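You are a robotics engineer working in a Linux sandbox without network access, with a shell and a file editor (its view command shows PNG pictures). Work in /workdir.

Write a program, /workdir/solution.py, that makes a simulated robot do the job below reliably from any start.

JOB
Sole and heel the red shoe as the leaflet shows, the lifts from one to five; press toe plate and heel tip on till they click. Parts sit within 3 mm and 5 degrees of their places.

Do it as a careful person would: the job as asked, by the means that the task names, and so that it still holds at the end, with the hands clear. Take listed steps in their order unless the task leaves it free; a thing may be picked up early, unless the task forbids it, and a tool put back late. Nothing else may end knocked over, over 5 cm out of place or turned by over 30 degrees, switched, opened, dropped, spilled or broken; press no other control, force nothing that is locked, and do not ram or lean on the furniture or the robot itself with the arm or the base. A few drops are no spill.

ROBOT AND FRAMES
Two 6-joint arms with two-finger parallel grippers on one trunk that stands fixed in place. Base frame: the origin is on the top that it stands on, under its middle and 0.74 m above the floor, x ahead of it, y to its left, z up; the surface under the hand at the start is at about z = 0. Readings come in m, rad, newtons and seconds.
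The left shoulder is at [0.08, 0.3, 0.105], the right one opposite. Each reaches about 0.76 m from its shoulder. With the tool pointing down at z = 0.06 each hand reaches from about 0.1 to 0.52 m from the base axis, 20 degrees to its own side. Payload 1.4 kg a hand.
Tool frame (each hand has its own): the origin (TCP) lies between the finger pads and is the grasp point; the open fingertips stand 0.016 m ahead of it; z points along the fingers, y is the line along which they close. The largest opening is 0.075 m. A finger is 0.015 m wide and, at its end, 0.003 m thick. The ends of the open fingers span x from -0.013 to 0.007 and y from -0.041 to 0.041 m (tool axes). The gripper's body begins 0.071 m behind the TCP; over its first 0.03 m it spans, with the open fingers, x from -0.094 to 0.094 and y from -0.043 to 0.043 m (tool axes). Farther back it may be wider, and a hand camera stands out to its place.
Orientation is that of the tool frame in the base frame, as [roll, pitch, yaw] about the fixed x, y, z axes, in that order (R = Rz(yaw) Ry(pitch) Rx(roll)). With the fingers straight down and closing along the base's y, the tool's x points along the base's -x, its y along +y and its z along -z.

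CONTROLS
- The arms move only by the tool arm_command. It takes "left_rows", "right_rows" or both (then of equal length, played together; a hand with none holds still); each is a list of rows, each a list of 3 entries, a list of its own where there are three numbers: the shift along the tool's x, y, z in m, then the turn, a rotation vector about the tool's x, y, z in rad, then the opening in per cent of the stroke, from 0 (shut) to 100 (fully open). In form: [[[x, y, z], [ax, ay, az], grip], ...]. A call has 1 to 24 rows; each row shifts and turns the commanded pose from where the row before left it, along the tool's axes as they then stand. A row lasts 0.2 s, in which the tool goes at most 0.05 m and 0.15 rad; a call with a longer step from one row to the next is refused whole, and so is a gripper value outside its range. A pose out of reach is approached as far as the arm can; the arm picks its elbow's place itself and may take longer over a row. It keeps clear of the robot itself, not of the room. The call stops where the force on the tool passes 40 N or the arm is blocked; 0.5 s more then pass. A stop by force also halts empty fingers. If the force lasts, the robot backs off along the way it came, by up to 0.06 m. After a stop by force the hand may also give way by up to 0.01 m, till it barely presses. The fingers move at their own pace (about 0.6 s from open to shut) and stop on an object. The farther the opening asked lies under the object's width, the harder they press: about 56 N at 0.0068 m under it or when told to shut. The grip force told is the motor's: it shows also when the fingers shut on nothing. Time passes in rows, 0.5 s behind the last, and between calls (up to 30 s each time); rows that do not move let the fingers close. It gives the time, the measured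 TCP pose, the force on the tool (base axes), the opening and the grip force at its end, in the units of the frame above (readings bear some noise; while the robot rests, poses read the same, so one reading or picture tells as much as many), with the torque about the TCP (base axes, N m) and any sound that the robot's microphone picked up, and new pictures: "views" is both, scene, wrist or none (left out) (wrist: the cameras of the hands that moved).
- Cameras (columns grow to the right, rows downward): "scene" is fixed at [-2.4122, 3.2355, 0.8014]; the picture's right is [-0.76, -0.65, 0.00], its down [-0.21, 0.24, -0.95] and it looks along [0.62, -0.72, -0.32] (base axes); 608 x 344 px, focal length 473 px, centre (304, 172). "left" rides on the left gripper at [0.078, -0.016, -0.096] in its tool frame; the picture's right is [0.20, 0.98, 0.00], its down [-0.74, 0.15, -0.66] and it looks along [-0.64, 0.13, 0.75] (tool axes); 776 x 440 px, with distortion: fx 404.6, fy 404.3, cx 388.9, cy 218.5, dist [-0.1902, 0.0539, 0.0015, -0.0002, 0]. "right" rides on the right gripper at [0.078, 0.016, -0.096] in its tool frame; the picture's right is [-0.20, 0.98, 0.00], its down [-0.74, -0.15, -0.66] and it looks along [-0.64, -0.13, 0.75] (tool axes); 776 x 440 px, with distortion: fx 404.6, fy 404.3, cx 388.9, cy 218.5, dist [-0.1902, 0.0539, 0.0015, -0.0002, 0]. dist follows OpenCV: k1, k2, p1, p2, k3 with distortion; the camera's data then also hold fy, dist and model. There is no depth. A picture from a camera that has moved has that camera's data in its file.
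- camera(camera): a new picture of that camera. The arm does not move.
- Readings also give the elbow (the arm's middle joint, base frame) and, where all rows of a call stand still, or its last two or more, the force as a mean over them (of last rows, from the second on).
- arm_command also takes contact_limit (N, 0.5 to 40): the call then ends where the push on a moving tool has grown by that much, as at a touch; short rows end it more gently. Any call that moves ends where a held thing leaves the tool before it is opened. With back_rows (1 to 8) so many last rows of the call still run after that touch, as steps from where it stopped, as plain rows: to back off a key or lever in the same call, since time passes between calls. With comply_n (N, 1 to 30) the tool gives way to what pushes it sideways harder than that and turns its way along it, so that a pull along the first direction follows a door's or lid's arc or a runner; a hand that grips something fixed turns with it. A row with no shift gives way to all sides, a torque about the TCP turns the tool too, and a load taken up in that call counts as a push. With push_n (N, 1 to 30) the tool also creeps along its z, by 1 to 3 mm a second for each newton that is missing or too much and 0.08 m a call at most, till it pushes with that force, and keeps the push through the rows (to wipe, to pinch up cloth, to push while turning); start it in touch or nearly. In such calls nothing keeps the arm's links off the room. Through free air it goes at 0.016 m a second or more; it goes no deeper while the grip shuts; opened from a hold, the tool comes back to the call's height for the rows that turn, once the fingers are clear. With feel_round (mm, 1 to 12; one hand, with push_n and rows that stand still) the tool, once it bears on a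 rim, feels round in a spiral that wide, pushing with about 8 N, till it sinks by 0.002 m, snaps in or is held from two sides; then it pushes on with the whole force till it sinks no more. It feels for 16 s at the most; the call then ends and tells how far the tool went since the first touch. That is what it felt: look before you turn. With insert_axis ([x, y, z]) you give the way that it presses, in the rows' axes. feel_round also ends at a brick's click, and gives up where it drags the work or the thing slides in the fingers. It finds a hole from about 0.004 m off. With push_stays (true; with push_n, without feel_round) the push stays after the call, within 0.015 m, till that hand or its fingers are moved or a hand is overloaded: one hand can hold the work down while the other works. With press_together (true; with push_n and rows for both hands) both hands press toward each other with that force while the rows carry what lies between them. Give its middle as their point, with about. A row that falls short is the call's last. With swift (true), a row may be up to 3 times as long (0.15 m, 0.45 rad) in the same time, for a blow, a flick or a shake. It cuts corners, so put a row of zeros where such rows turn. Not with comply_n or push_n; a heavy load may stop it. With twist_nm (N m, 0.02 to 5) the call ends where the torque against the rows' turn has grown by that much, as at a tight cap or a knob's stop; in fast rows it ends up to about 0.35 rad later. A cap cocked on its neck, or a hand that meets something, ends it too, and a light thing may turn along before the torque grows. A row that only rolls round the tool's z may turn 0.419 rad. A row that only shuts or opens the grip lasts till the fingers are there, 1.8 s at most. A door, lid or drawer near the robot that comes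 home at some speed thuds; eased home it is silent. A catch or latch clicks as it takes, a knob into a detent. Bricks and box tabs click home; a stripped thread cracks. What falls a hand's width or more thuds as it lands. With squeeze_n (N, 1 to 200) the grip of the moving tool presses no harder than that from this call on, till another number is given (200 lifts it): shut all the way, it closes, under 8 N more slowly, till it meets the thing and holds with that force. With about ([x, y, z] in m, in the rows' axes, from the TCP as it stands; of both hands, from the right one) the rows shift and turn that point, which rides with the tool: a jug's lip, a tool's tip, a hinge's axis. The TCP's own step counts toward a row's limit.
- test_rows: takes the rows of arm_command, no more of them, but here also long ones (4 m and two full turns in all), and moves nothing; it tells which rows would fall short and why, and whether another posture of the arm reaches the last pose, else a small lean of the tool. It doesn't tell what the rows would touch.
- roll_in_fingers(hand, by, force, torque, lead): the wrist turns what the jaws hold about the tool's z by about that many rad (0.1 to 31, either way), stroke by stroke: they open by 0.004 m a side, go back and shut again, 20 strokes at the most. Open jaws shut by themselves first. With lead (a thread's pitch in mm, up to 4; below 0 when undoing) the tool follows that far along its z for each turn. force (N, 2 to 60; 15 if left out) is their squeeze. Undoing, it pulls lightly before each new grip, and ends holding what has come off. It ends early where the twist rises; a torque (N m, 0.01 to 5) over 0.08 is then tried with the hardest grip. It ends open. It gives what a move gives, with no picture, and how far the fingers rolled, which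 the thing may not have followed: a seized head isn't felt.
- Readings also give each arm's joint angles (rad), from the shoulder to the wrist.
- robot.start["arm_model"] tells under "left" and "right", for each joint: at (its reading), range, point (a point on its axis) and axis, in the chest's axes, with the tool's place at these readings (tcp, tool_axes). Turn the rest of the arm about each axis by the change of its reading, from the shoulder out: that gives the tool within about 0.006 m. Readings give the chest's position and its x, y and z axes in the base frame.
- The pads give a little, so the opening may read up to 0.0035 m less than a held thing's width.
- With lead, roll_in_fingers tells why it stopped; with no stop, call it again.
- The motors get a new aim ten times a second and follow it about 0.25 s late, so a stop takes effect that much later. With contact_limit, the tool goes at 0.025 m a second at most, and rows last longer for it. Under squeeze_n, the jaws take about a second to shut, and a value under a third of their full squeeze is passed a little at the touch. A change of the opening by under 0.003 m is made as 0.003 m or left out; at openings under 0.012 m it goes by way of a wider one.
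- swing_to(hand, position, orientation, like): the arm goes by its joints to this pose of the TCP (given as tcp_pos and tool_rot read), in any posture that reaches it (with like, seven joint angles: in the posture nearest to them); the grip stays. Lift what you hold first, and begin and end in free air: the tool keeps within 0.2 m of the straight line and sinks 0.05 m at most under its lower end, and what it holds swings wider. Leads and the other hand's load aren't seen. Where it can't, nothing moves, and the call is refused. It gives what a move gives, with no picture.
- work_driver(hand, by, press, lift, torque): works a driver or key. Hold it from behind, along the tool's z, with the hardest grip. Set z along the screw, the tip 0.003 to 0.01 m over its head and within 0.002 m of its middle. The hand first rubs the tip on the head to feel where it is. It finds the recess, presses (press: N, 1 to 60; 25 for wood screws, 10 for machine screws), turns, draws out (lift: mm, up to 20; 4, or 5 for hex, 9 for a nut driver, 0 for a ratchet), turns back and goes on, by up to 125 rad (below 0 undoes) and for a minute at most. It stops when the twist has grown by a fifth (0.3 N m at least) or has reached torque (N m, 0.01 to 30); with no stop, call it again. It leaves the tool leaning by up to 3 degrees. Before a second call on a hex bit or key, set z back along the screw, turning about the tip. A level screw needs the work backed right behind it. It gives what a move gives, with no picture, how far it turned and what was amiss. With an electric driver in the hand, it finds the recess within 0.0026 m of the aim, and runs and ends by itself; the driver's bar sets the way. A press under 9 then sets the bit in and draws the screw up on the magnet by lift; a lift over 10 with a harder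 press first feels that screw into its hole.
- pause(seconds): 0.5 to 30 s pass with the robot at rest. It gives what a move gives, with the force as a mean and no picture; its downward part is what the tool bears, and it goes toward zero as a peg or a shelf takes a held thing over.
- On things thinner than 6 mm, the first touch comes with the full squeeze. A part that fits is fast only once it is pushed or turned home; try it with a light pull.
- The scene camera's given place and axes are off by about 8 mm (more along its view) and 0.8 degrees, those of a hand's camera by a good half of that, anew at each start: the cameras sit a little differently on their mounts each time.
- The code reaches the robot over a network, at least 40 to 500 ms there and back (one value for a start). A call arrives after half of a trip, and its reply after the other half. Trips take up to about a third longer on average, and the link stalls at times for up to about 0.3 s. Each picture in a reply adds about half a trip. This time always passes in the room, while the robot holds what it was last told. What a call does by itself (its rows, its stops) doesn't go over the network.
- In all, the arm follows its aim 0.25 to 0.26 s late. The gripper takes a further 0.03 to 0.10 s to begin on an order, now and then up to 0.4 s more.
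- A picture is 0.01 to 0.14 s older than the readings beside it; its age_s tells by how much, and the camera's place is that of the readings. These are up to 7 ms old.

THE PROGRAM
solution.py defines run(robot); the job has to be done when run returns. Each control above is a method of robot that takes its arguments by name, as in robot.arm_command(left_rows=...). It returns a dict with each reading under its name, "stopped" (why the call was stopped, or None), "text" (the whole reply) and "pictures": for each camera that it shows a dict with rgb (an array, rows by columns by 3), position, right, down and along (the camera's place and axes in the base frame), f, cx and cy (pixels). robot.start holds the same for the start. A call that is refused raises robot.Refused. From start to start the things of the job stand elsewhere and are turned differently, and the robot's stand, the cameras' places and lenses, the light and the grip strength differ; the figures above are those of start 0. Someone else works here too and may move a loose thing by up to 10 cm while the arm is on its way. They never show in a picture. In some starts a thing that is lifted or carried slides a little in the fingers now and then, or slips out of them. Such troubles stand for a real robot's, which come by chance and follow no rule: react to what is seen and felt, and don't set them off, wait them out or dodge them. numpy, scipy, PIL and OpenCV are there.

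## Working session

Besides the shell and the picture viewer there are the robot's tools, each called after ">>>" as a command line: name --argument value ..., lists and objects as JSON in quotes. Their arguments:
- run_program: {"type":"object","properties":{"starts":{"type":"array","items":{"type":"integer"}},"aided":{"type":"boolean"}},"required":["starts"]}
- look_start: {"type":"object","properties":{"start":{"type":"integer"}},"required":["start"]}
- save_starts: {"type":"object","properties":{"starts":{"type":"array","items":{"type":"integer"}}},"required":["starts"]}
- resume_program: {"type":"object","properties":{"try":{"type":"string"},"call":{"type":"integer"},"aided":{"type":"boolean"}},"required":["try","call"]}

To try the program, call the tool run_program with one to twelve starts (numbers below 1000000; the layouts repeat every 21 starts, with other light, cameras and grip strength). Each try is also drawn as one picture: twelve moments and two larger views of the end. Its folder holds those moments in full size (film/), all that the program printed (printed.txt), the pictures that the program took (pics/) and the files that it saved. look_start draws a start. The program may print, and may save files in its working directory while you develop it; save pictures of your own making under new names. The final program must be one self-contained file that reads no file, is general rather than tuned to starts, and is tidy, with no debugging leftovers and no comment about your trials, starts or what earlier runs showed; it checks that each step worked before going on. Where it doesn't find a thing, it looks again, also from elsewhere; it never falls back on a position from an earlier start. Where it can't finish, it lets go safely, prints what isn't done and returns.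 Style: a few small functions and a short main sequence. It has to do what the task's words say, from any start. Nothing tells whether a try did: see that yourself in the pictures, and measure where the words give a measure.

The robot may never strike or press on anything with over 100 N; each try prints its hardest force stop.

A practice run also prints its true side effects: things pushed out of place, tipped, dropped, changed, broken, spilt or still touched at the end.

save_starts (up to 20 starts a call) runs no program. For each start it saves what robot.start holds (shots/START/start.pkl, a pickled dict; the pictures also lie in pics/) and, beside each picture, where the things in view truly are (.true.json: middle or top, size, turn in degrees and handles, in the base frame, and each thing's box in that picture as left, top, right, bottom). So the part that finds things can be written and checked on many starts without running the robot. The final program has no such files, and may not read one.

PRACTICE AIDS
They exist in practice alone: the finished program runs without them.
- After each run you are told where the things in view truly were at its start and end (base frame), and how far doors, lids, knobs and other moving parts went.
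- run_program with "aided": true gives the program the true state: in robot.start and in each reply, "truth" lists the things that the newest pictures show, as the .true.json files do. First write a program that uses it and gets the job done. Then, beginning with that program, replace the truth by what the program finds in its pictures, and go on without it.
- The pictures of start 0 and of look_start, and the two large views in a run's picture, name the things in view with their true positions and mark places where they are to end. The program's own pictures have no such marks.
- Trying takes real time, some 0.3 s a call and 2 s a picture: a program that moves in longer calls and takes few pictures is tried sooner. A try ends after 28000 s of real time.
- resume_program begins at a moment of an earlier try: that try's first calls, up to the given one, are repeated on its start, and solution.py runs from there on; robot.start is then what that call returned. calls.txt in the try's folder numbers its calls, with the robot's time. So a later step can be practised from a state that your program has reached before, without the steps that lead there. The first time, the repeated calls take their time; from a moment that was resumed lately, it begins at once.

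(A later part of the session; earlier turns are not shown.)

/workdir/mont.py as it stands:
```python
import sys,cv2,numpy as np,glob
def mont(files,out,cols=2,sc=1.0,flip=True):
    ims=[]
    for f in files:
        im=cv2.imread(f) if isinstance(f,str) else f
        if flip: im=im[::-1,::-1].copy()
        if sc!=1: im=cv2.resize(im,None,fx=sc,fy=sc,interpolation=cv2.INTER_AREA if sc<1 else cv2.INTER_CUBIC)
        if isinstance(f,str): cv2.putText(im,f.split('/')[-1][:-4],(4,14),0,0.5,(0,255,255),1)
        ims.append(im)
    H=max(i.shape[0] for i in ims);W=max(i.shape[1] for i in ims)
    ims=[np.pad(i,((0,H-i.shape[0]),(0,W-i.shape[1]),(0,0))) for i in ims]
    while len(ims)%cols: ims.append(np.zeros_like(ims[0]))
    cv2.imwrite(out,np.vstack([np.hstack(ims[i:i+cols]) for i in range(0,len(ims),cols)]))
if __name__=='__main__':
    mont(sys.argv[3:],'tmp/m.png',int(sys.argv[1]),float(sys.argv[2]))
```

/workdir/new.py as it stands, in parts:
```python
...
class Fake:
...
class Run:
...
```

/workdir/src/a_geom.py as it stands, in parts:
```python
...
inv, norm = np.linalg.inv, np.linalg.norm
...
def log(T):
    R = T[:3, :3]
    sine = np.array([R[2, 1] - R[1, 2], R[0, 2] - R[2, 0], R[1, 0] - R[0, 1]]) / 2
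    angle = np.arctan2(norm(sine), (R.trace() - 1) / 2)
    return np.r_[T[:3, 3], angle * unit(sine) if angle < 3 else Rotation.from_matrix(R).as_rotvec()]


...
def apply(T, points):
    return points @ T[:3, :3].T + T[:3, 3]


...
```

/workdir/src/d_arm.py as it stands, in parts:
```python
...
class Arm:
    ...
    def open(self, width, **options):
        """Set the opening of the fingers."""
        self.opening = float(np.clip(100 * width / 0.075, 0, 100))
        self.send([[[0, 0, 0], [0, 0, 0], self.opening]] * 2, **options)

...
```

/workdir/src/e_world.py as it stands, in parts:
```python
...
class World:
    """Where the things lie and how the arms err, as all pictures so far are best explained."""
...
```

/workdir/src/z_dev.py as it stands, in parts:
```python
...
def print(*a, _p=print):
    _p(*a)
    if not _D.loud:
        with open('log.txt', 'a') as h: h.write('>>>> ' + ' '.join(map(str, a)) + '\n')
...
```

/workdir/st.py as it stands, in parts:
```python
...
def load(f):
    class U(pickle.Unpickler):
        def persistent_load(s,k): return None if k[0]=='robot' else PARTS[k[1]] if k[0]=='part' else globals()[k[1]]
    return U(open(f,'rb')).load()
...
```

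```bash
cd /workdir && cat src/g_job.py
```

```text
# ---------------------------------------------------------------- getting ready

def find_shoe(world):
    arm = world.left
    for pan in (0.4, 0.7, 0.1, 1.0, 0.55, -0.2):
        arm.swing(tucked(np.r_[pan, arm.at[1:5], pan]))
        if world.spot_shoe(arm):
            return
    raise Failed("the red shoe is not to be seen")


def calibrate(world):
    """Fit the cameras to the fingers, find the shoe and look at it from all sides that the work needs."""
    for arm in world.arms:
        for _ in range(3):
            travel(world, arm)
            if world.fit_fingers(arm):
                break
            arm.shift((0, 0, -0.03))
        else:
            raise Failed(f"the {arm.hand} camera does not show the fingers")
    find_shoe(world)
    left, right = world.arms
    for along, yaw, distance in [(0.05, 90, 0.21), (0.13, 60, 0.2), (0.06, 20, 0.22), (0.07, 130, 0.2)]:
        if gaze(world, left, apply(world.shoe.pose, np.array([along, 0, 0.01])), heading(world.shoe.pose) + yaw * DEG, distance):
            world.look(left)
    for part, lean in (TOE_PLATE, 28), (LIFTS[0], 15), (SOLE, -18):
        travel(world, left, up(0.05) @ world.seat(part) @ part.grip(lean * DEG).pose)
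        world.look(left)
    travel(world, left)
    for along, yaw, distance in [(0.14, 140, 0.23), (0.12, 110, 0.22), (0.15, 170, 0.21)]:
        if gaze(world, right, apply(world.shoe.pose, np.array([along, 0, 0.02])), heading(world.shoe.pose) + yaw * DEG, distance):
            world.look(right)
    travel(world, right)


# ---------------------------------------------------------------- finding and taking parts

def use(world, arm):
    """Rest the other arm, out of this one's way."""
    other = world.arms[arm is world.left]
    if np.abs(other.q - tucked(other.at)).max() > 0.1:
        travel(world, other)


SURVEY = [(0.26, 0), (0.31, 20), (0.19, 25), (0.37, 28), (0.27, 55), (0.41, 8), (0.18, -10), (0.38, 55), (0.3, -28),
          (0.17, 65), (0.3, 85), (0.2, -50)]


def outward(arm, point):
    return np.arctan2(*(point - arm.points[0])[1::-1])


def confirm(world, part):
    """Look at a part where it is expected, from a side where a mere drawing of it does not pass."""
    mark = world.places[part]
    point = mark.pose[:3, 3]
    arm, yaw, distance = world.left, heading(world.shoe.pose) + 60 * DEG, 0.17
    if point[2] < 0.1:
        arm = world.nearer(point)[0]
        yaw, distance = outward(arm, point), 0.21
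    use(world, arm)
    for turn in 20, -20, 50, -50:
        if gaze(world, arm, point, yaw + turn * DEG, distance):
            fit = world.look(arm)[1].get(mark)
            if fit and fit.support > 0.6 and fit.share > 0.5:
                world.lay_out(part)
                return True
    world.forget(part)
    return False


def seek(world, part):
    """Look around for a part, first where it was last."""
    hint = world.last.get(part, (world.right if part in HEEL_PARTS else world.left).points[0] + (0.26, 0, 0))
    stops = [(arm, arm.points[0] * (1, 1, 0) + reach * np.array([np.cos(pan), np.sin(pan), 0]), 0)
             for arm in world.arms for reach, pan in np.array(SURVEY) * (1, DEG)]
    stops.sort(key=lambda stop: norm(stop[1] - hint))
    if part in world.last:
        stops = [(world.nearer(hint)[0], hint * (1, 1, z), turn) for z, turn in [(1, 0), (0, 25), (0, -25)]] + stops
    for arm, point, turn in stops + [(arm, point, 35) for arm, point, _ in stops]:
        use(world, arm)
        if gaze(world, arm, point, outward(arm, point) + turn * DEG, 0.26):
            if world.spot(world.look(arm)[0], arm, part) and confirm(world, part):
                return
    raise Failed(f"the {part.name} is not to be seen")


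def ease(world, arm, part, T, width, ample=MM):
    """How freely the hand stands at T and comes down to it: over 0 it can, and at 1 there is ample room."""
    score = 1
    for height, give in (0, 0), (0.015, 0), (0.045, 0.3):
        if score > 0:
            score = min(score, (arm.margin(up(height) @ T) + give) / 0.07 - 1)
    for height, wanted in (0.0025, MM), (0.015, ample), (0.03, ample), (0.045, ample):
        if score > 0:
            score = min(score, clearance(world, arm, up(height) @ T, width, part) / wanted)
    return score


def setting_grips(world, part):
    """The grips in which the left hand can set a part, the best first."""
    over = up(part.entry + 3 * MM) @ world.seat(part)
    return sorted((grip for grip in part.setting_grips() if world.left.margin(over @ grip.pose) > 0.07),
                  key=lambda grip: world.left.margin(over @ grip.pose) < 0.13)


def options(world, part):
    """Groups of grips with their arm, the best first, and whether the part can be set in them."""
    arms = world.nearer(world.places[part].pose[:3, 3])
    if arms[0] is world.left:
        yield world.left, setting_grips(world, part), True
    for arm, cant, hold, turn in product(arms, (0, 7, -7, 13, -13, 20, -20), range(len(part.holds)), (0, np.pi)):
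        yield arm, [part.grip(lean * DEG, cant * DEG, hold, turn) for lean in (15, 25, 5, -5, -15, 35, -25)], False


def choose_grip(world, part):
    """The arm, grip and opening to take a part with, and whether it can then be set without a new grip."""
    rest = world.places[part].pose
    for arm, grips, direct in options(world, part):
        grips = [grip for grip in grips
                 if all(norm(log(inv(T) @ rest @ grip.pose) / spread(8, 9)) > 1 for T in world.blocked)]
        for gap in 12 * MM, 6 * MM:
            eases = [ease(world, arm, part, rest @ grip.pose, min(grip.width + gap, 0.075)) for grip in grips]
            for k in np.argsort(np.negative(eases), kind="stable"):
                T = rest @ grips[k].pose
                if eases[k] > 0 and arm.reaches(up(0.02) @ T, pose((-0.004, 0, -0.003)) @ T):
                    return arm, grips[k], min(grips[k].width + gap, 0.075), direct
    raise Failed(f"the {part.name} lies out of reach")


def lift(world, arm):
    """Draw the hand straight up till it is clear."""
    T = arm.tool()
    height = next((h for h in (0.02, 0.035) if clearance(world, arm, up(h) @ T) > 0.004), 0.05)
    arm.go(up(height) @ T, gain=0)


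def approach(world, arm, part, grip, opening):
    """Bring the open fingers down round a part, looking on the way."""
    mark = world.places[part]
    wide = min(clearance(world, arm, up(h) @ mark.pose @ grip.pose, 0.075, part) for h in (0.015, 0.045)) > 0.004
    arm.open(0.075 if wide else opening)
    travel(world, arm, up(0.045) @ mark.pose @ grip.pose)
    for step, height in enumerate((0.015, 0.006, 0, 0, 0, 0, 0, 0)):
        if mark not in world.look(arm)[1]:
            world.forget(part)
            raise Missed(f"The {part.name} is not where it was.")
        T = mark.pose @ grip.pose
        if np.abs(log(inv(arm.tool()) @ T) / spread((1.2, 1.2, 0.6), 1.5)).max() < max(1, step - 4):
            return
        if step == 1:
            arm.open(opening)
        if not arm.go(up(height) @ T, gain=0.7 if step else 1, contact_limit=12) and arm.tool()[2, 3] > T[2, 3] + 2.5 * MM:
            break
    world.blocked.append(T)
    raise Missed(f"Something is in the hand's way at the {part.name}.")


def pick(world, arm, part, grip, opening):
    """Take a part from where it lies."""
    use(world, arm)
    approach(world, arm, part, grip, opening)
    arm.open(0, squeeze_n=10 if part is HEEL_TIP else 200)
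    if abs(arm.width - grip.width) > 5 * MM:
        world.blocked.append(arm.tool())
        raise Missed(f"The fingers missed the {part.name}.")
    grasp = inv(arm.tool()) @ world.places.pop(part).pose
    arm.held, arm.span, world.blocked = part, grip.width, []
    arm.grasp = arm.anchor = pose((0, -(grasp @ grip.hold)[1, 3], 0)) @ grasp
    lift(world, arm)
    world.look(arm)


def let_go(world, arm):
    """Open the fingers a little and draw them up; expect the part where it was."""
    part, T = arm.held, arm.tool() @ arm.grasp
    arm.held = None
    arm.open(arm.width + 8 * MM)
    lift(world, arm)
    arm.open(0.075)
    return T


def berths(world, lying):
    """Poses for a thing with these points on the bare table, from between the arms outward."""
    grid = product(np.arange(0.14, 0.42, 0.02), np.arange(-0.3, 0.56, 0.02))
    for place in sorted(grid, key=lambda place: norm(np.subtract(place, (0.2, 0.1)))):
        if world.distances(np.array([[*place, 0.005]])) > 0.02:
            poses = [level((*place, 0), yaw) for yaw in np.arange(0, 360, 20) * DEG]
            yield from (T for T in poses if world.distances(apply(T, lying)).min() > 0.015)


def choose_berth(world, arm):
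    """The tool's pose for laying the held part down where the left hand then takes it best."""
    part, grips = arm.held, setting_grips(world, arm.held)[:2]
    tool = part.lying @ inv(arm.grasp)
    excess = max(0., np.pi - tilt(tool) - 33 * DEG)
    tool = pose(turn=excess * unit(np.cross([0, 0, 1], tool[:3, 2]))) @ tool
    points = apply(tool, np.r_[hand_points(round(arm.width, 3))[0], apply(arm.grasp, part.shape.points)])
    tool, best, chosen = up(-points[:, 2].min()) @ tool, 0, None
    for k, T in enumerate(berths(world, apply(part.lying, part.shape.points[::4]))):
        score = ease(world, arm, part, T @ tool, arm.width + 8 * MM, 8 * MM)
        if score > best:
            taking = max(ease(world, world.left, part, T @ part.lying @ grip.pose, grip.width + 12 * MM, 8 * MM)
                         for grip in grips)
            score = min(score, max(taking, 0.01))
        if score > best and arm.reaches(up(0.04) @ T @ tool, T @ tool):
            best, chosen = score, T @ tool
        if best > 1 - (k + 1) / 400 and best > 0.01:
            break
    if chosen is None:
        raise Failed(f"there is no room to lay the {part.name} down")
    return chosen


def set_down(world, arm):
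    """Lay the held part on the table."""
    part, T = arm.held, choose_berth(world, arm)
    travel(world, arm, up(0.04) @ T)
    world.look(arm)
    arm.go(up(0.008) @ T, gain=1)
    arm.shift((0, 0, -0.016), pace=0.002, contact_limit=5)
    world.place(part, let_go(world, arm))
    world.look(arm)


# ---------------------------------------------------------------- setting parts

def miss(world, part, T):
    """How far a part at T lies beside its seat, how far over it at its pins, and how far over or under it anywhere."""
    points = np.r_[part.pins[:2], part.face]
    off = apply(inv(world.seat(part)) @ T, points) - points
    return norm(off[:, :2], axis=1).max(), off[:2, 2].max(), np.abs(off[:, 2]).max()


def align(world, part, aim, turns, **options):
    """Bring the held part to a pose relative to its seat, looking after each move; tell how it misses the seat."""
    arm = world.left
    for _ in range(turns):
        arm.go(world.seat(part) @ aim @ inv(arm.grasp), **options)
        world.look(arm)
        beside, _, over = miss(world, part, arm.tool() @ arm.grasp @ inv(aim))
        if (beside < 0.6 * MM and over < 1.3 * MM) or arm.force[2] > 15:
            break
    return miss(world, part, arm.tool() @ arm.grasp)


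def thread(world, part):
    """Get the held part on to its pins, trying a little to each side if it stops on them."""
    for x, y in np.array([(0, 0), (0, 0), (0, 1), (0, -1), (1, 0), (-1, 0), (0, 2), (0, -2)]) * 0.8 * MM:
        align(world, part, pose((x, y, part.entry + 0.002)), 7)
        _, height, _ = align(world, part, pose((x, y, part.entry - 0.004)), 1, gain=0.3, pace=0.002)
        if click(world.left) if part.clicks and height < part.entry - 0.0012 else height < part.entry - 0.0022:
            return True
        align(world, part, up(part.entry + 0.006), 1, gain=0.3)
    return False


def click(arm):
    """Press down ever harder till a click is heard, then ease off; tell whether there was one."""
    arm.heard = ""
    for force in 14, 22, 30:
        if "snap" not in arm.heard:
            arm.press(force)
    arm.press(2)
    return "snap" in arm.heard


def lower(world, part):
    """Lower the held part the rest of the way; raise it and try again while it is seen to stop on a rim."""
    for attempt in range(5):
        align(world, part, up(part.rim + 0.002), 1, gain=0.3, pace=0.004, contact_limit=12)
        if part not in LIFTS:
            align(world, part, up(part.rim + 0.002), 3, contact_limit=12)
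        beside, _, over = align(world, part, up(part.rim / 4), 1, gain=0.3, pace=0.002)
        if part in LIFTS or over < 0.75 * part.rim or beside < (0.7 + 0.1 * attempt) * MM:
            return


def insert(world, part):
    """Bring the held part over its seat, lower it on to it and let it go; tell whether it is home."""
    arm = world.left
    travel(world, arm, up(part.entry + 0.018) @ world.seat(part) @ inv(arm.grasp))
    world.look(arm)
    align(world, part, up(part.entry + 0.006), 1, gain=1)
    if part is HEEL_TIP:
        arm.open(0, squeeze_n=200)
        world.look(arm)
    if part is not CORK and not thread(world, part):
        set_down(world, arm)
        return False
    if not part.clicks:
        lower(world, part)
    let_go(world, arm)
    return inspect(world, part) or part.clicks or nudge(world, part)


def inspect(world, part):
    """Tell whether a part that was just let go sits in its seat; if not, expect it where it seems to be."""
    arm = world.left
    view = world.snap(arm)
    whole = Shape().add(world.shoe.shape, np.eye(4)).add(part.shape, part.seat)
    fit = view.track(whole, inv(arm.camera()) @ world.shoe.pose, 2 * world.doubt(arm, world.shoe))
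    if fit.support > 0.55:
        world.note(arm, {world.shoe: fit})
    fit, _ = view.check(part.shape, inv(arm.camera()) @ world.seat(part), spread((0.5, 0.5, 0.3), (0.3, 0.3, 1)), spread(2, 4))
    world.place(part, arm.camera() @ fit.pose, 3)
    return fit.support > 0.55 and seated(world, part)


def seated(world, part):
    beside, _, over = miss(world, part, world.places[part].pose)
    return beside < 2 * MM and over < 1.5 * MM


def push_edge(world, part):
    """With shut fingers, push the edge of a part that stands out over the rim of its hollow inward."""
    arm, edge = world.left, (part.shape.slants > 0) & (np.abs(part.shape.points[:, 0]) < 0.04)
    points, sides = part.shape.points[edge], part.shape.walls[edge]
    off = apply(inv(world.seat(part)) @ world.places[part].pose, points) - points
    k = np.argmax((off * sides).sum(1) + off[:, 2] / 2)
    rim = world.seat(part) @ pose(points[k] + (0, 0, part.rim))
    grip = max(part.setting_grips(), key=lambda grip: min(arm.margin(up(0.02) @ rim @ grip.pose), 0.1))
    tip = np.abs(sides[k] @ grip.hold[:3, :2]) @ (5.5 * MM, 2.8 * MM)
    travel(world, arm, rim @ pose((tip + 0.009) * sides[k] + (0, 0, 0.04)) @ grip.pose)
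    arm.open(0)
    for out, height in (0.009, 0.006), (0.009, 0), (0.009, 0), (0.004, 0), (0.001, 0), (-0.002, 0):
        world.look(arm)
        arm.go(rim @ pose((tip + out) * sides[k] + (0, 0, height)) @ grip.pose, pace=0.002, contact_limit=12)
    lift(world, arm)
    arm.open(0.075)
    travel(world, arm, up(0.02) @ world.seat(part) @ grip.pose)


def nudge(world, part):
    """Work a part that lies askew on the rim of its hollow into it; tell whether it is home."""
    for _ in range(3 if part in (SHANK, CORK) else 0):
        beside, _, over = miss(world, part, world.places[part].pose)
        if max(beside, over) > 7 * MM:
            break
        push_edge(world, part)
        if inspect(world, part):
            return True
    return False


def locate(world, part):
    if not (part in world.places and confirm(world, part)):
        seek(world, part)


def advance(world, part):
    """Find the part and take the next step with it; tell whether it is home."""
    locate(world, part)
    if (seated(world, part) and not part.clicks) or nudge(world, part):
        return True
    arm, grip, opening, direct = choose_grip(world, part)
    pick(world, arm, part, grip, opening)
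    if direct:
        return insert(world, part)
    set_down(world, arm)
    return False


def recover(world):
    """After a miss or a slip: lay down what is still held, note where to look for the rest, and get the hands clear."""
    for arm in world.arms:
        if arm.held and arm.width > 2 * MM:
            arm.anchor, arm.span = None, arm.width
            with suppress(Failed):
                set_down(world, arm)
        if arm.held:
            world.last[arm.held], arm.held = (arm.tool() @ arm.grasp)[:3, 3], None
        if clearance(world, arm, arm.tool()) < 0.012:
            if not arm.opening:
                arm.open(arm.width + 8 * MM)
            lift(world, arm)
        arm.open(0.075)


def fit_part(world, part):
    for _ in range(12):
        try:
            if advance(world, part):
                return world.join(part)
        except Missed as trouble:
            print(trouble)
            recover(world)
    raise Failed(f"the {part.name} could not be set")


def run(robot):
    world = World(robot)
    try:
        calibrate(world)
        locate(world, LIFTS[0])
        for part in PARTS:
            fit_part(world, part)
    except (Failed, robot.Refused) as trouble:
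        print(f"Stopped: {trouble}. Not done: {', '.join(part.name for part in world.loose)}.")
    with suppress(Failed, robot.Refused):
        recover(world)
        for arm in world.arms:
            travel(world, arm)
```

```bash
cd /workdir && cat ed.py res.sh new.py replay.py t_link2.py ex1.py; ls; ls runs | tail -20
```

```text
def sub(f,a,b):
    f='/workdir/src/'+f;s=open(f).read(); assert s.count(a)==1,(f,a,s.count(a)); open(f,'w').write(s.replace(a,b))
def between(f,a,b,new):
    f='/workdir/src/'+f;s=open(f).read();i=s.index(a);j=len(s) if b is None else s.index(b,i);open(f,'w').write(s[:i]+new+s[j:])
#!/bin/bash
# ./res.sh statefile ex.py : dev build that resumes from a saved world; ex.py defines _go(world)
cd /workdir
python - "$1" <<'PY'
import sys,base64,zlib
d=base64.b64encode(zlib.compress(open(sys.argv[1],'rb').read())).decode()
open('tmp/_state.py','w').write(f'''
import base64 as _b, zlib as _z
def _run(robot):
    _go(_load(robot, _z.decompress(_b.b64decode("{d}"))))
''')
PY
./build.sh dev tmp/_state.py $2
import glob,pickle,time,json,sys
for f in sorted(glob.glob('/workdir/src/[a-y]_*.py')): exec(compile(open(f).read(),f,'exec'))
from mont import mont
np.set_printoptions(precision=3,suppress=True,linewidth=200)
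def draw(view,items,sc=1,box=None):
    im=view.rgb.astype(np.uint8)[:,:,::-1].copy()
    if box is None: box=(0,0,*CANVAS)
    x0,y0,x1,y1=box;im=cv2.resize(im[y0:y1,x0:x1],None,fx=sc,fy=sc,interpolation=cv2.INTER_CUBIC)
    for it in items:
        p,n=view.edges(*it)
        if not len(p): continue
        uv=project(apply(it[1],p));d,f=view.measure(uv,n,2)
        for u,dd,ff in zip(uv,d,f):
            cv2.circle(im,tuple(np.rint(((u-[x0,y0]+.5)*sc-.5)*16).astype(int)),int(10*max(1,sc/2)),(0,255,0) if ff*np.exp(-(dd/1.2)**2)>.3 else (255,0,255),-1,cv2.LINE_AA,4)
    return im
class Fake:
    def __init__(s,start): s.start=start;s.next=start
    def camera(s,camera): return s.next
def tpart(x):
    n=x['name']
    if n=='heel lift': return LIFTS[int(np.argmin(np.abs(np.array([.05,.048,.046,.043,.041])-x['size'][1])))]
    return {'cork filler':CORK,'leather sole':SOLE,'rubber heel tip':HEEL_TIP,'shank':SHANK,'toe plate':TOE_PLATE}.get(n)
def tpose(x):
    p=tpart(x);m=(p.shape.points.min(0)+p.shape.points.max(0))/2
    return level([*x['centre'][:2],x['foot_top_z'][0]+p.foot],x['yaw']*DEG)@pose([-m[0],-m[1],0])
def md(v): return np.r_[v[:3]/MM,v[3:]/DEG].round(2)
class Run:
    def __init__(s,name):
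        s.dir=glob.glob(f'/workdir/runs/{name}*')[0];s.log=pickle.load(open(s.dir+'/log.pkl','rb'))
        fs=sorted(glob.glob(s.dir+'/pics/*.png'),key=lambda f:int(f.split('/')[-1].split('_')[0]))
        cams=[i for i,l in enumerate(s.log) if l[0]=='camera'];s.files=dict(zip(cams,fs[len(fs)-len(cams):]))
    def pic(s,n):
        p=dict(next(iter(s.log[n][2]['pictures'].values())));p['rgb']=cv2.imread(s.files[n])[:,:,::-1].copy();return p
    def crop(s,n,box,sc=4):
        im=cv2.imread(s.files[n])[::-1,::-1];x0,y0,x1,y1=box
        im=cv2.resize(im[y0:y1,x0:x1],None,fx=sc,fy=sc,interpolation=cv2.INTER_CUBIC);cv2.putText(im,str(n),(4,20),0,.7,(0,255,255),2);return im
"""replay a logged run through its own solution.py up to call n; gives the module's globals and the world"""
from new import Run,pickle,glob,np
import io,contextlib
class Stop(BaseException): pass
def replay(name,n,quiet=True,hook=None):
    r=Run(name);G={'__name__':'sol'};exec(compile(open(r.dir+'/solution.py').read(),'sol','exec'),G);G['_D'].save=False
    W=[];init=G['World'].__init__
    def i2(s,*a): init(s,*a);W.append(s)
    G['World'].__init__=i2
    class Rb:
        start=r.log[0][2];Refused=KeyError;k=0
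        def __getattr__(s,name):
            def f(**kw):
                s.k+=1
                if s.k>n: raise Stop
                nm,_,rep=r.log[s.k];assert nm==name,(s.k,nm,name);rep=dict(rep)
                if nm=='camera': rep['pictures']={kw['camera']:r.pic(s.k)}
                return rep
            return f
    if hook: hook(G)
    try:
        with contextlib.redirect_stdout(io.StringIO()) if quiet else contextlib.nullcontext(): G['_run'](G['_Robot'](Rb()))
    except Stop: pass
    return G,W[0],r
from replay import *
import sys
G,W,r=replay(sys.argv[1],40)
globals().update({k:v for k,v in G.items() if not k.startswith('__') and k!='print'})
def jp(arm,q):
    T,pts=np.eye(4),[]
    for axis,point,angle in zip(arm.axes,arm.points,q-arm.at):
        pts.append(apply(T,point));j=pose(turn=axis*angle);j[:3,3]=point-j[:3,:3]@point;T=T@j
    return apply(inv(T@arm.home),np.array(pts))
res=[]
for i,(n,kw,rep) in enumerate(r.log):
    if n=='arm_command':
        arm=W.left if 'left_rows' in kw else W.right
        q=np.array(rep[arm.hand+'_joint angles'])[arm.moving]
        P=apply(arm.tool(q),jp(arm,q))
        d=W.shoe.shape.distances(apply(inv(W.shoe.pose),P))
        res.append((round(d[4]*1000),round(d[3]*1000),i,arm.hand[0],'leant' in rep['text']))
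print(sys.argv[1],W.shoe.pose[:3,3],sorted(res)[:6],min(x[1] for x in res))

def _go(world):
    _D.loud=False;_D.save=False
    arm=world.left;part=LIFTS[0]
    locate(world,part)
    for rnd in range(3):
        sq=200;n=0
        try:
            while True:
                a, grip, opening, direct = choose_grip(world, part)
                pick(world, a, part, grip, opening)
                if direct: break
                set_down(world,a);locate(world,part)
            g0=a.grasp
            print('picked',sq,round(180 - tilt(grip.pose) / DEG),_md(log(inv(grip.pose)@inv(g0))),a.width)
            B=up(0.04)@choose_berth(world,arm)
            for k in range(24):
                travel(world, arm, B if k%2 else up(part.entry + 0.03) @ world.seat(part) @ inv(arm.grasp));n+=1
                if k%4==3:
                    world.look(arm)
                    print('   kept',n,'drift',_md(log(inv(g0)@arm.grasp)),arm.width)
            set_down(world,a)
        except Missed as e:
            print(e,'after',n);recover(world)
        locate(world,part)
base.py
build.sh
bun.py
c.py
collect.py
cr.py
crop.py
ed.py
ex1.py
ex2.py
ex3.py
ex4.py
ex5.py
ex6.py
ex7.py
feas.py
fing.py
fitkin.py
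fr.py
fr2.py
fr3.py
gauge.py
geo.py
kfit.py
kin.py
lib.py
log.txt
mba.py
mba0.py
mkchk.py
mkset.py
models.py
mont.py
new.py
old_src
old_src2
old_src3
ortho.py
pics
plot.py
replay.py
res.sh
runs
sfm.py
shots
show.py
solution.py
src
st.py
start0
t1.py
t2.py
t3.py
t4.py
t5.py
t6.py
t7.py
t8.py
t9.py
t_berth.py
t_calls.py
t_chk.py
t_fing.py
t_grip.py
t_link.py
t_link2.py
t_plan.py
t_reach.py
t_read.py
t_shoe.py
t_spot.py
t_spot2.py
t_surv.py
t_top.py
t_world.py
tmp
019_start13
019_start14
019_start2
020_start1
020_start13
020_start2
020_start6
020_start7
020_start8
021_start1
022_start1
022_start25
022_start26
022_start30
022_start31
022_start7
023_start26
024_start26
025_start26
026_start26
```

```bash
cd /workdir && cat > t_arm.py <<'E'
from new import *
st=pickle.load(open('shots/0/start.pkl','rb')) if glob.glob('shots/0/start.pkl') else Run('022_start1').log[0][2]
w=World(Fake(st));a=w.left
print(a.at,a.limits,a.points,a.axes,a.home,sep='\n')
print(apply(inv(a.home),a.points))
print(a.mount)
E
OMP_NUM_THREADS=1 python t_arm.py; ls runs/022_start31; grep -v "head pan" runs/022_start31/log.txt | grep -n "leant\|did not" | head; ls runs/022_start31/film
```

```text
[0.004 0.432 1.29  1.414 1.567 0.009]
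[[-2.583  3.019]
 [-1.536  2.059]
 [ 0.035  3.054]
 [-1.536  1.536]
 [ 0.035  3.107]
 [-2.059  2.059]]
[[0.06  0.3   0.064]
 [0.08  0.3   0.105]
 [0.191 0.299 0.345]
 [0.442 0.298 0.367]
 [0.482 0.298 0.293]
 [0.442 0.298 0.258]]
[[ 0.     0.    -1.   ]
 [ 0.004  1.     0.   ]
 [ 0.004  1.     0.   ]
 [ 0.004  1.     0.   ]
 [ 1.    -0.004  0.004]
 [-0.004  0.003  1.   ]]
[[-1.    -0.004  0.005  0.399]
 [-0.004  1.    -0.003  0.297]
 [-0.004 -0.003 -1.     0.126]
 [ 0.     0.     0.     1.   ]]
[[ 0.339  0.004  0.061]
 [ 0.319  0.004  0.02 ]
 [ 0.207  0.002 -0.219]
 [-0.044 -0.    -0.24 ]
 [-0.084 -0.    -0.166]
 [-0.044 -0.    -0.131]]
[[ 0.203 -0.739 -0.642  0.078]
 [ 0.979  0.153  0.133 -0.016]
 [-0.    -0.656  0.755 -0.096]
 [ 0.     0.     0.     1.   ]]
calls.txt
film
film.png
log.pkl
log.txt
o008.jpg
o010.jpg
o012.jpg
o014.jpg
o016.jpg
o018.jpg
o021.jpg
o023.jpg
o025.jpg
o028.jpg
o030.jpg
o032.jpg
o035.jpg
o037.jpg
o041.jpg
o043.jpg
o046.jpg
o048.jpg
o050.jpg
o052.jpg
o054.jpg
o057.jpg
o059.jpg
o061.jpg
o063.jpg
o065.jpg
o067.jpg
o069.jpg
o071.jpg
o073.jpg
o075.jpg
o077.jpg
o079.jpg
o081.jpg
o083.jpg
o085.jpg
o087.jpg
o089.jpg
o091.jpg
o093.jpg
o095.jpg
o097.jpg
o099.jpg
o1003.jpg
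o1007.jpg
o1009.jpg
o101.jpg
o1012.jpg
o1014.jpg
o1017.jpg
o1019.jpg
o1021.jpg
o1023.jpg
o1025.jpg
o1027.jpg
o1029.jpg
o103.jpg
o1033.jpg
o1036.jpg
o1040.jpg
o1042.jpg
o1045.jpg
o1047.jpg
o1049.jpg
o105.jpg
o1051.jpg
o1054.jpg
o107.jpg
o1102.jpg
o1108.jpg
o111.jpg
o1113.jpg
o1118.jpg
o1120.jpg
o1123.jpg
o1125.jpg
o1127.jpg
o1129.jpg
o113.jpg
o1131.jpg
o1133.jpg
o1136.jpg
o1141.jpg
o1147.jpg
o1150.jpg
o1154.jpg
o1156.jpg
o1159.jpg
o1161.jpg
o1163.jpg
o1166.jpg
o1168.jpg
o1170.jpg
o1172.jpg
o1174.jpg
o1176.jpg
o1178.jpg
o1180.jpg
o1182.jpg
o1188.jpg
o1190.jpg
o1192.jpg
o1194.jpg
o1196.jpg
o1198.jpg
o1200.jpg
o1202.jpg
o1204.jpg
o1206.jpg
o1208.jpg
o1210.jpg
o1212.jpg
o1214.jpg
o1216.jpg
o1218.jpg
o1220.jpg
o1222.jpg
o1224.jpg
o1226.jpg
o1228.jpg
o1230.jpg
o1232.jpg
o1234.jpg
o1236.jpg
o1238.jpg
o1240.jpg
o1242.jpg
o1246.jpg
o1252.jpg
o1254.jpg
o1258.jpg
o1260.jpg
o1263.jpg
o1265.jpg
o1268.jpg
o1270.jpg
o1272.jpg
o1274.jpg
o1276.jpg
o1278.jpg
o1284.jpg
o134.jpg
o136.jpg
o139.jpg
o141.jpg
o144.jpg
o149.jpg
o155.jpg
o157.jpg
o161.jpg
o163.jpg
o166.jpg
o168.jpg
o171.jpg
o174.jpg
o176.jpg
o178.jpg
o180.jpg
o182.jpg
o186.jpg
o188.jpg
o192.jpg
o194.jpg
o197.jpg
o199.jpg
o202.jpg
o204.jpg
o206.jpg
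o208.jpg
o210.jpg
o212.jpg
o214.jpg
o216.jpg
o218.jpg
o222.jpg
o224.jpg
o228.jpg
o230.jpg
o233.jpg
o235.jpg
o237.jpg
o239.jpg
o241.jpg
o244.jpg
o246.jpg
o248.jpg
o250.jpg
o252.jpg
o259.jpg
o262.jpg
o266.jpg
o268.jpg
o271.jpg
o273.jpg
o275.jpg
o277.jpg
o280.jpg
o286.jpg
o292.jpg
o299.jpg
o303.jpg
o305.jpg
o308.jpg
o310.jpg
o313.jpg
o315.jpg
o317.jpg
o319.jpg
o321.jpg
o323.jpg
o325.jpg
o329.jpg
o332.jpg
o336.jpg
o338.jpg
o341.jpg
o343.jpg
o345.jpg
o347.jpg
o350.jpg
o397.jpg
o403.jpg
o408.jpg
o413.jpg
o415.jpg
o418.jpg
o420.jpg
o422.jpg
o424.jpg
o426.jpg
o428.jpg
o431.jpg
o437.jpg
o443.jpg
o447.jpg
o451.jpg
o453.jpg
o456.jpg
o458.jpg
o460.jpg
o462.jpg
o465.jpg
o467.jpg
o469.jpg
o471.jpg
o473.jpg
o475.jpg
o477.jpg
o479.jpg
o481.jpg
o485.jpg
o488.jpg
o492.jpg
o494.jpg
o497.jpg
o499.jpg
o501.jpg
o503.jpg
o505.jpg
o508.jpg
o554.jpg
o560.jpg
o565.jpg
o570.jpg
o572.jpg
o575.jpg
o577.jpg
o579.jpg
o581.jpg
o583.jpg
o585.jpg
o592.jpg
o597.jpg
o603.jpg
o605.jpg
o610.jpg
o612.jpg
o615.jpg
o617.jpg
o619.jpg
o621.jpg
o628.jpg
o630.jpg
o635.jpg
o637.jpg
o640.jpg
o642.jpg
o645.jpg
o650.jpg
o656.jpg
o660.jpg
o664.jpg
o666.jpg
o669.jpg
o671.jpg
o674.jpg
o676.jpg
o678.jpg
o680.jpg
o682.jpg
o684.jpg
o686.jpg
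o690.jpg
o693.jpg
o697.jpg
o699.jpg
o702.jpg
o704.jpg
o707.jpg
o756.jpg
o762.jpg
o767.jpg
o772.jpg
o774.jpg
o777.jpg
o779.jpg
o781.jpg
o783.jpg
o785.jpg
o787.jpg
o794.jpg
o799.jpg
o801.jpg
o804.jpg
o806.jpg
o809.jpg
o856.jpg
o862.jpg
o867.jpg
o872.jpg
o874.jpg
o877.jpg
o879.jpg
o881.jpg
o883.jpg
o885.jpg
o887.jpg
o894.jpg
o899.jpg
o901.jpg
o904.jpg
o906.jpg
o909.jpg
o915.jpg
o921.jpg
o928.jpg
o932.jpg
o934.jpg
o937.jpg
o939.jpg
o942.jpg
o944.jpg
o946.jpg
o948.jpg
o950.jpg
o952.jpg
o954.jpg
o956.jpg
o958.jpg
o960.jpg
o962.jpg
o964.jpg
o968.jpg
o971.jpg
o975.jpg
o977.jpg
o980.jpg
o982.jpg
o985.jpg
o990.jpg
o996.jpg
pics
printed.txt
solution.py
state_1004_pick.pkl
state_1017_insert.pkl
state_1033_fit_part.pkl
state_1037_pick.pkl
state_1114_pick.pkl
state_111_fit_part.pkl
state_1151_pick.pkl
state_1166_insert.pkl
state_1255_pick.pkl
state_1268_insert.pkl
state_131_pick.pkl
state_158_pick.pkl
state_171_insert.pkl
state_186_fit_part.pkl
state_189_pick.pkl
state_202_insert.pkl
state_222_fit_part.pkl
state_225_pick.pkl
state_244_insert.pkl
state_259_fit_part.pkl
state_263_pick.pkl
state_300_pick.pkl
state_313_insert.pkl
state_329_fit_part.pkl
state_32_fit_part.pkl
state_333_pick.pkl
state_38_pick.pkl
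state_409_pick.pkl
state_448_pick.pkl
state_465_insert.pkl
state_485_fit_part.pkl
state_489_pick.pkl
state_566_pick.pkl
state_57_insert.pkl
state_593_pick.pkl
state_606_pick.pkl
state_631_pick.pkl
state_661_pick.pkl
state_674_insert.pkl
state_690_fit_part.pkl
state_694_pick.pkl
state_768_pick.pkl
state_795_pick.pkl
state_868_pick.pkl
state_895_pick.pkl
state_929_pick.pkl
state_942_insert.pkl
state_968_fit_part.pkl
state_972_pick.pkl
209:>>>> The right arm did not get through.
258:>>>> The right arm did not get through.
277:[419 448s]    !! None ['the right forearm leant on something, up to 6 N']
279:[421 449s]    !! None ['the right forearm leant on something, up to 9 N']
281:[423 450s]    !! None ['the right forearm leant on something, up to 10 N']
283:[425 451s]    !! None ['the right forearm leant on something, up to 12 N']
285:[427 452s]    !! None ['the right forearm leant on something, up to 13 N']
287:[429 454s]    !! None ['the right forearm leant on something, up to 14 N']
288:[430 455s]    !! None ['the right forearm leant on something, up to 4 N']
351:>>>> The right arm did not get through.
00_0s.png
01_56s.png
02_92s.png
03_146s.png
04_209s.png
05_329s.png
06_465s.png
07_670s.png
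08_790s.png
09_981s.png
10_1145s.png
11_1394s.png
```

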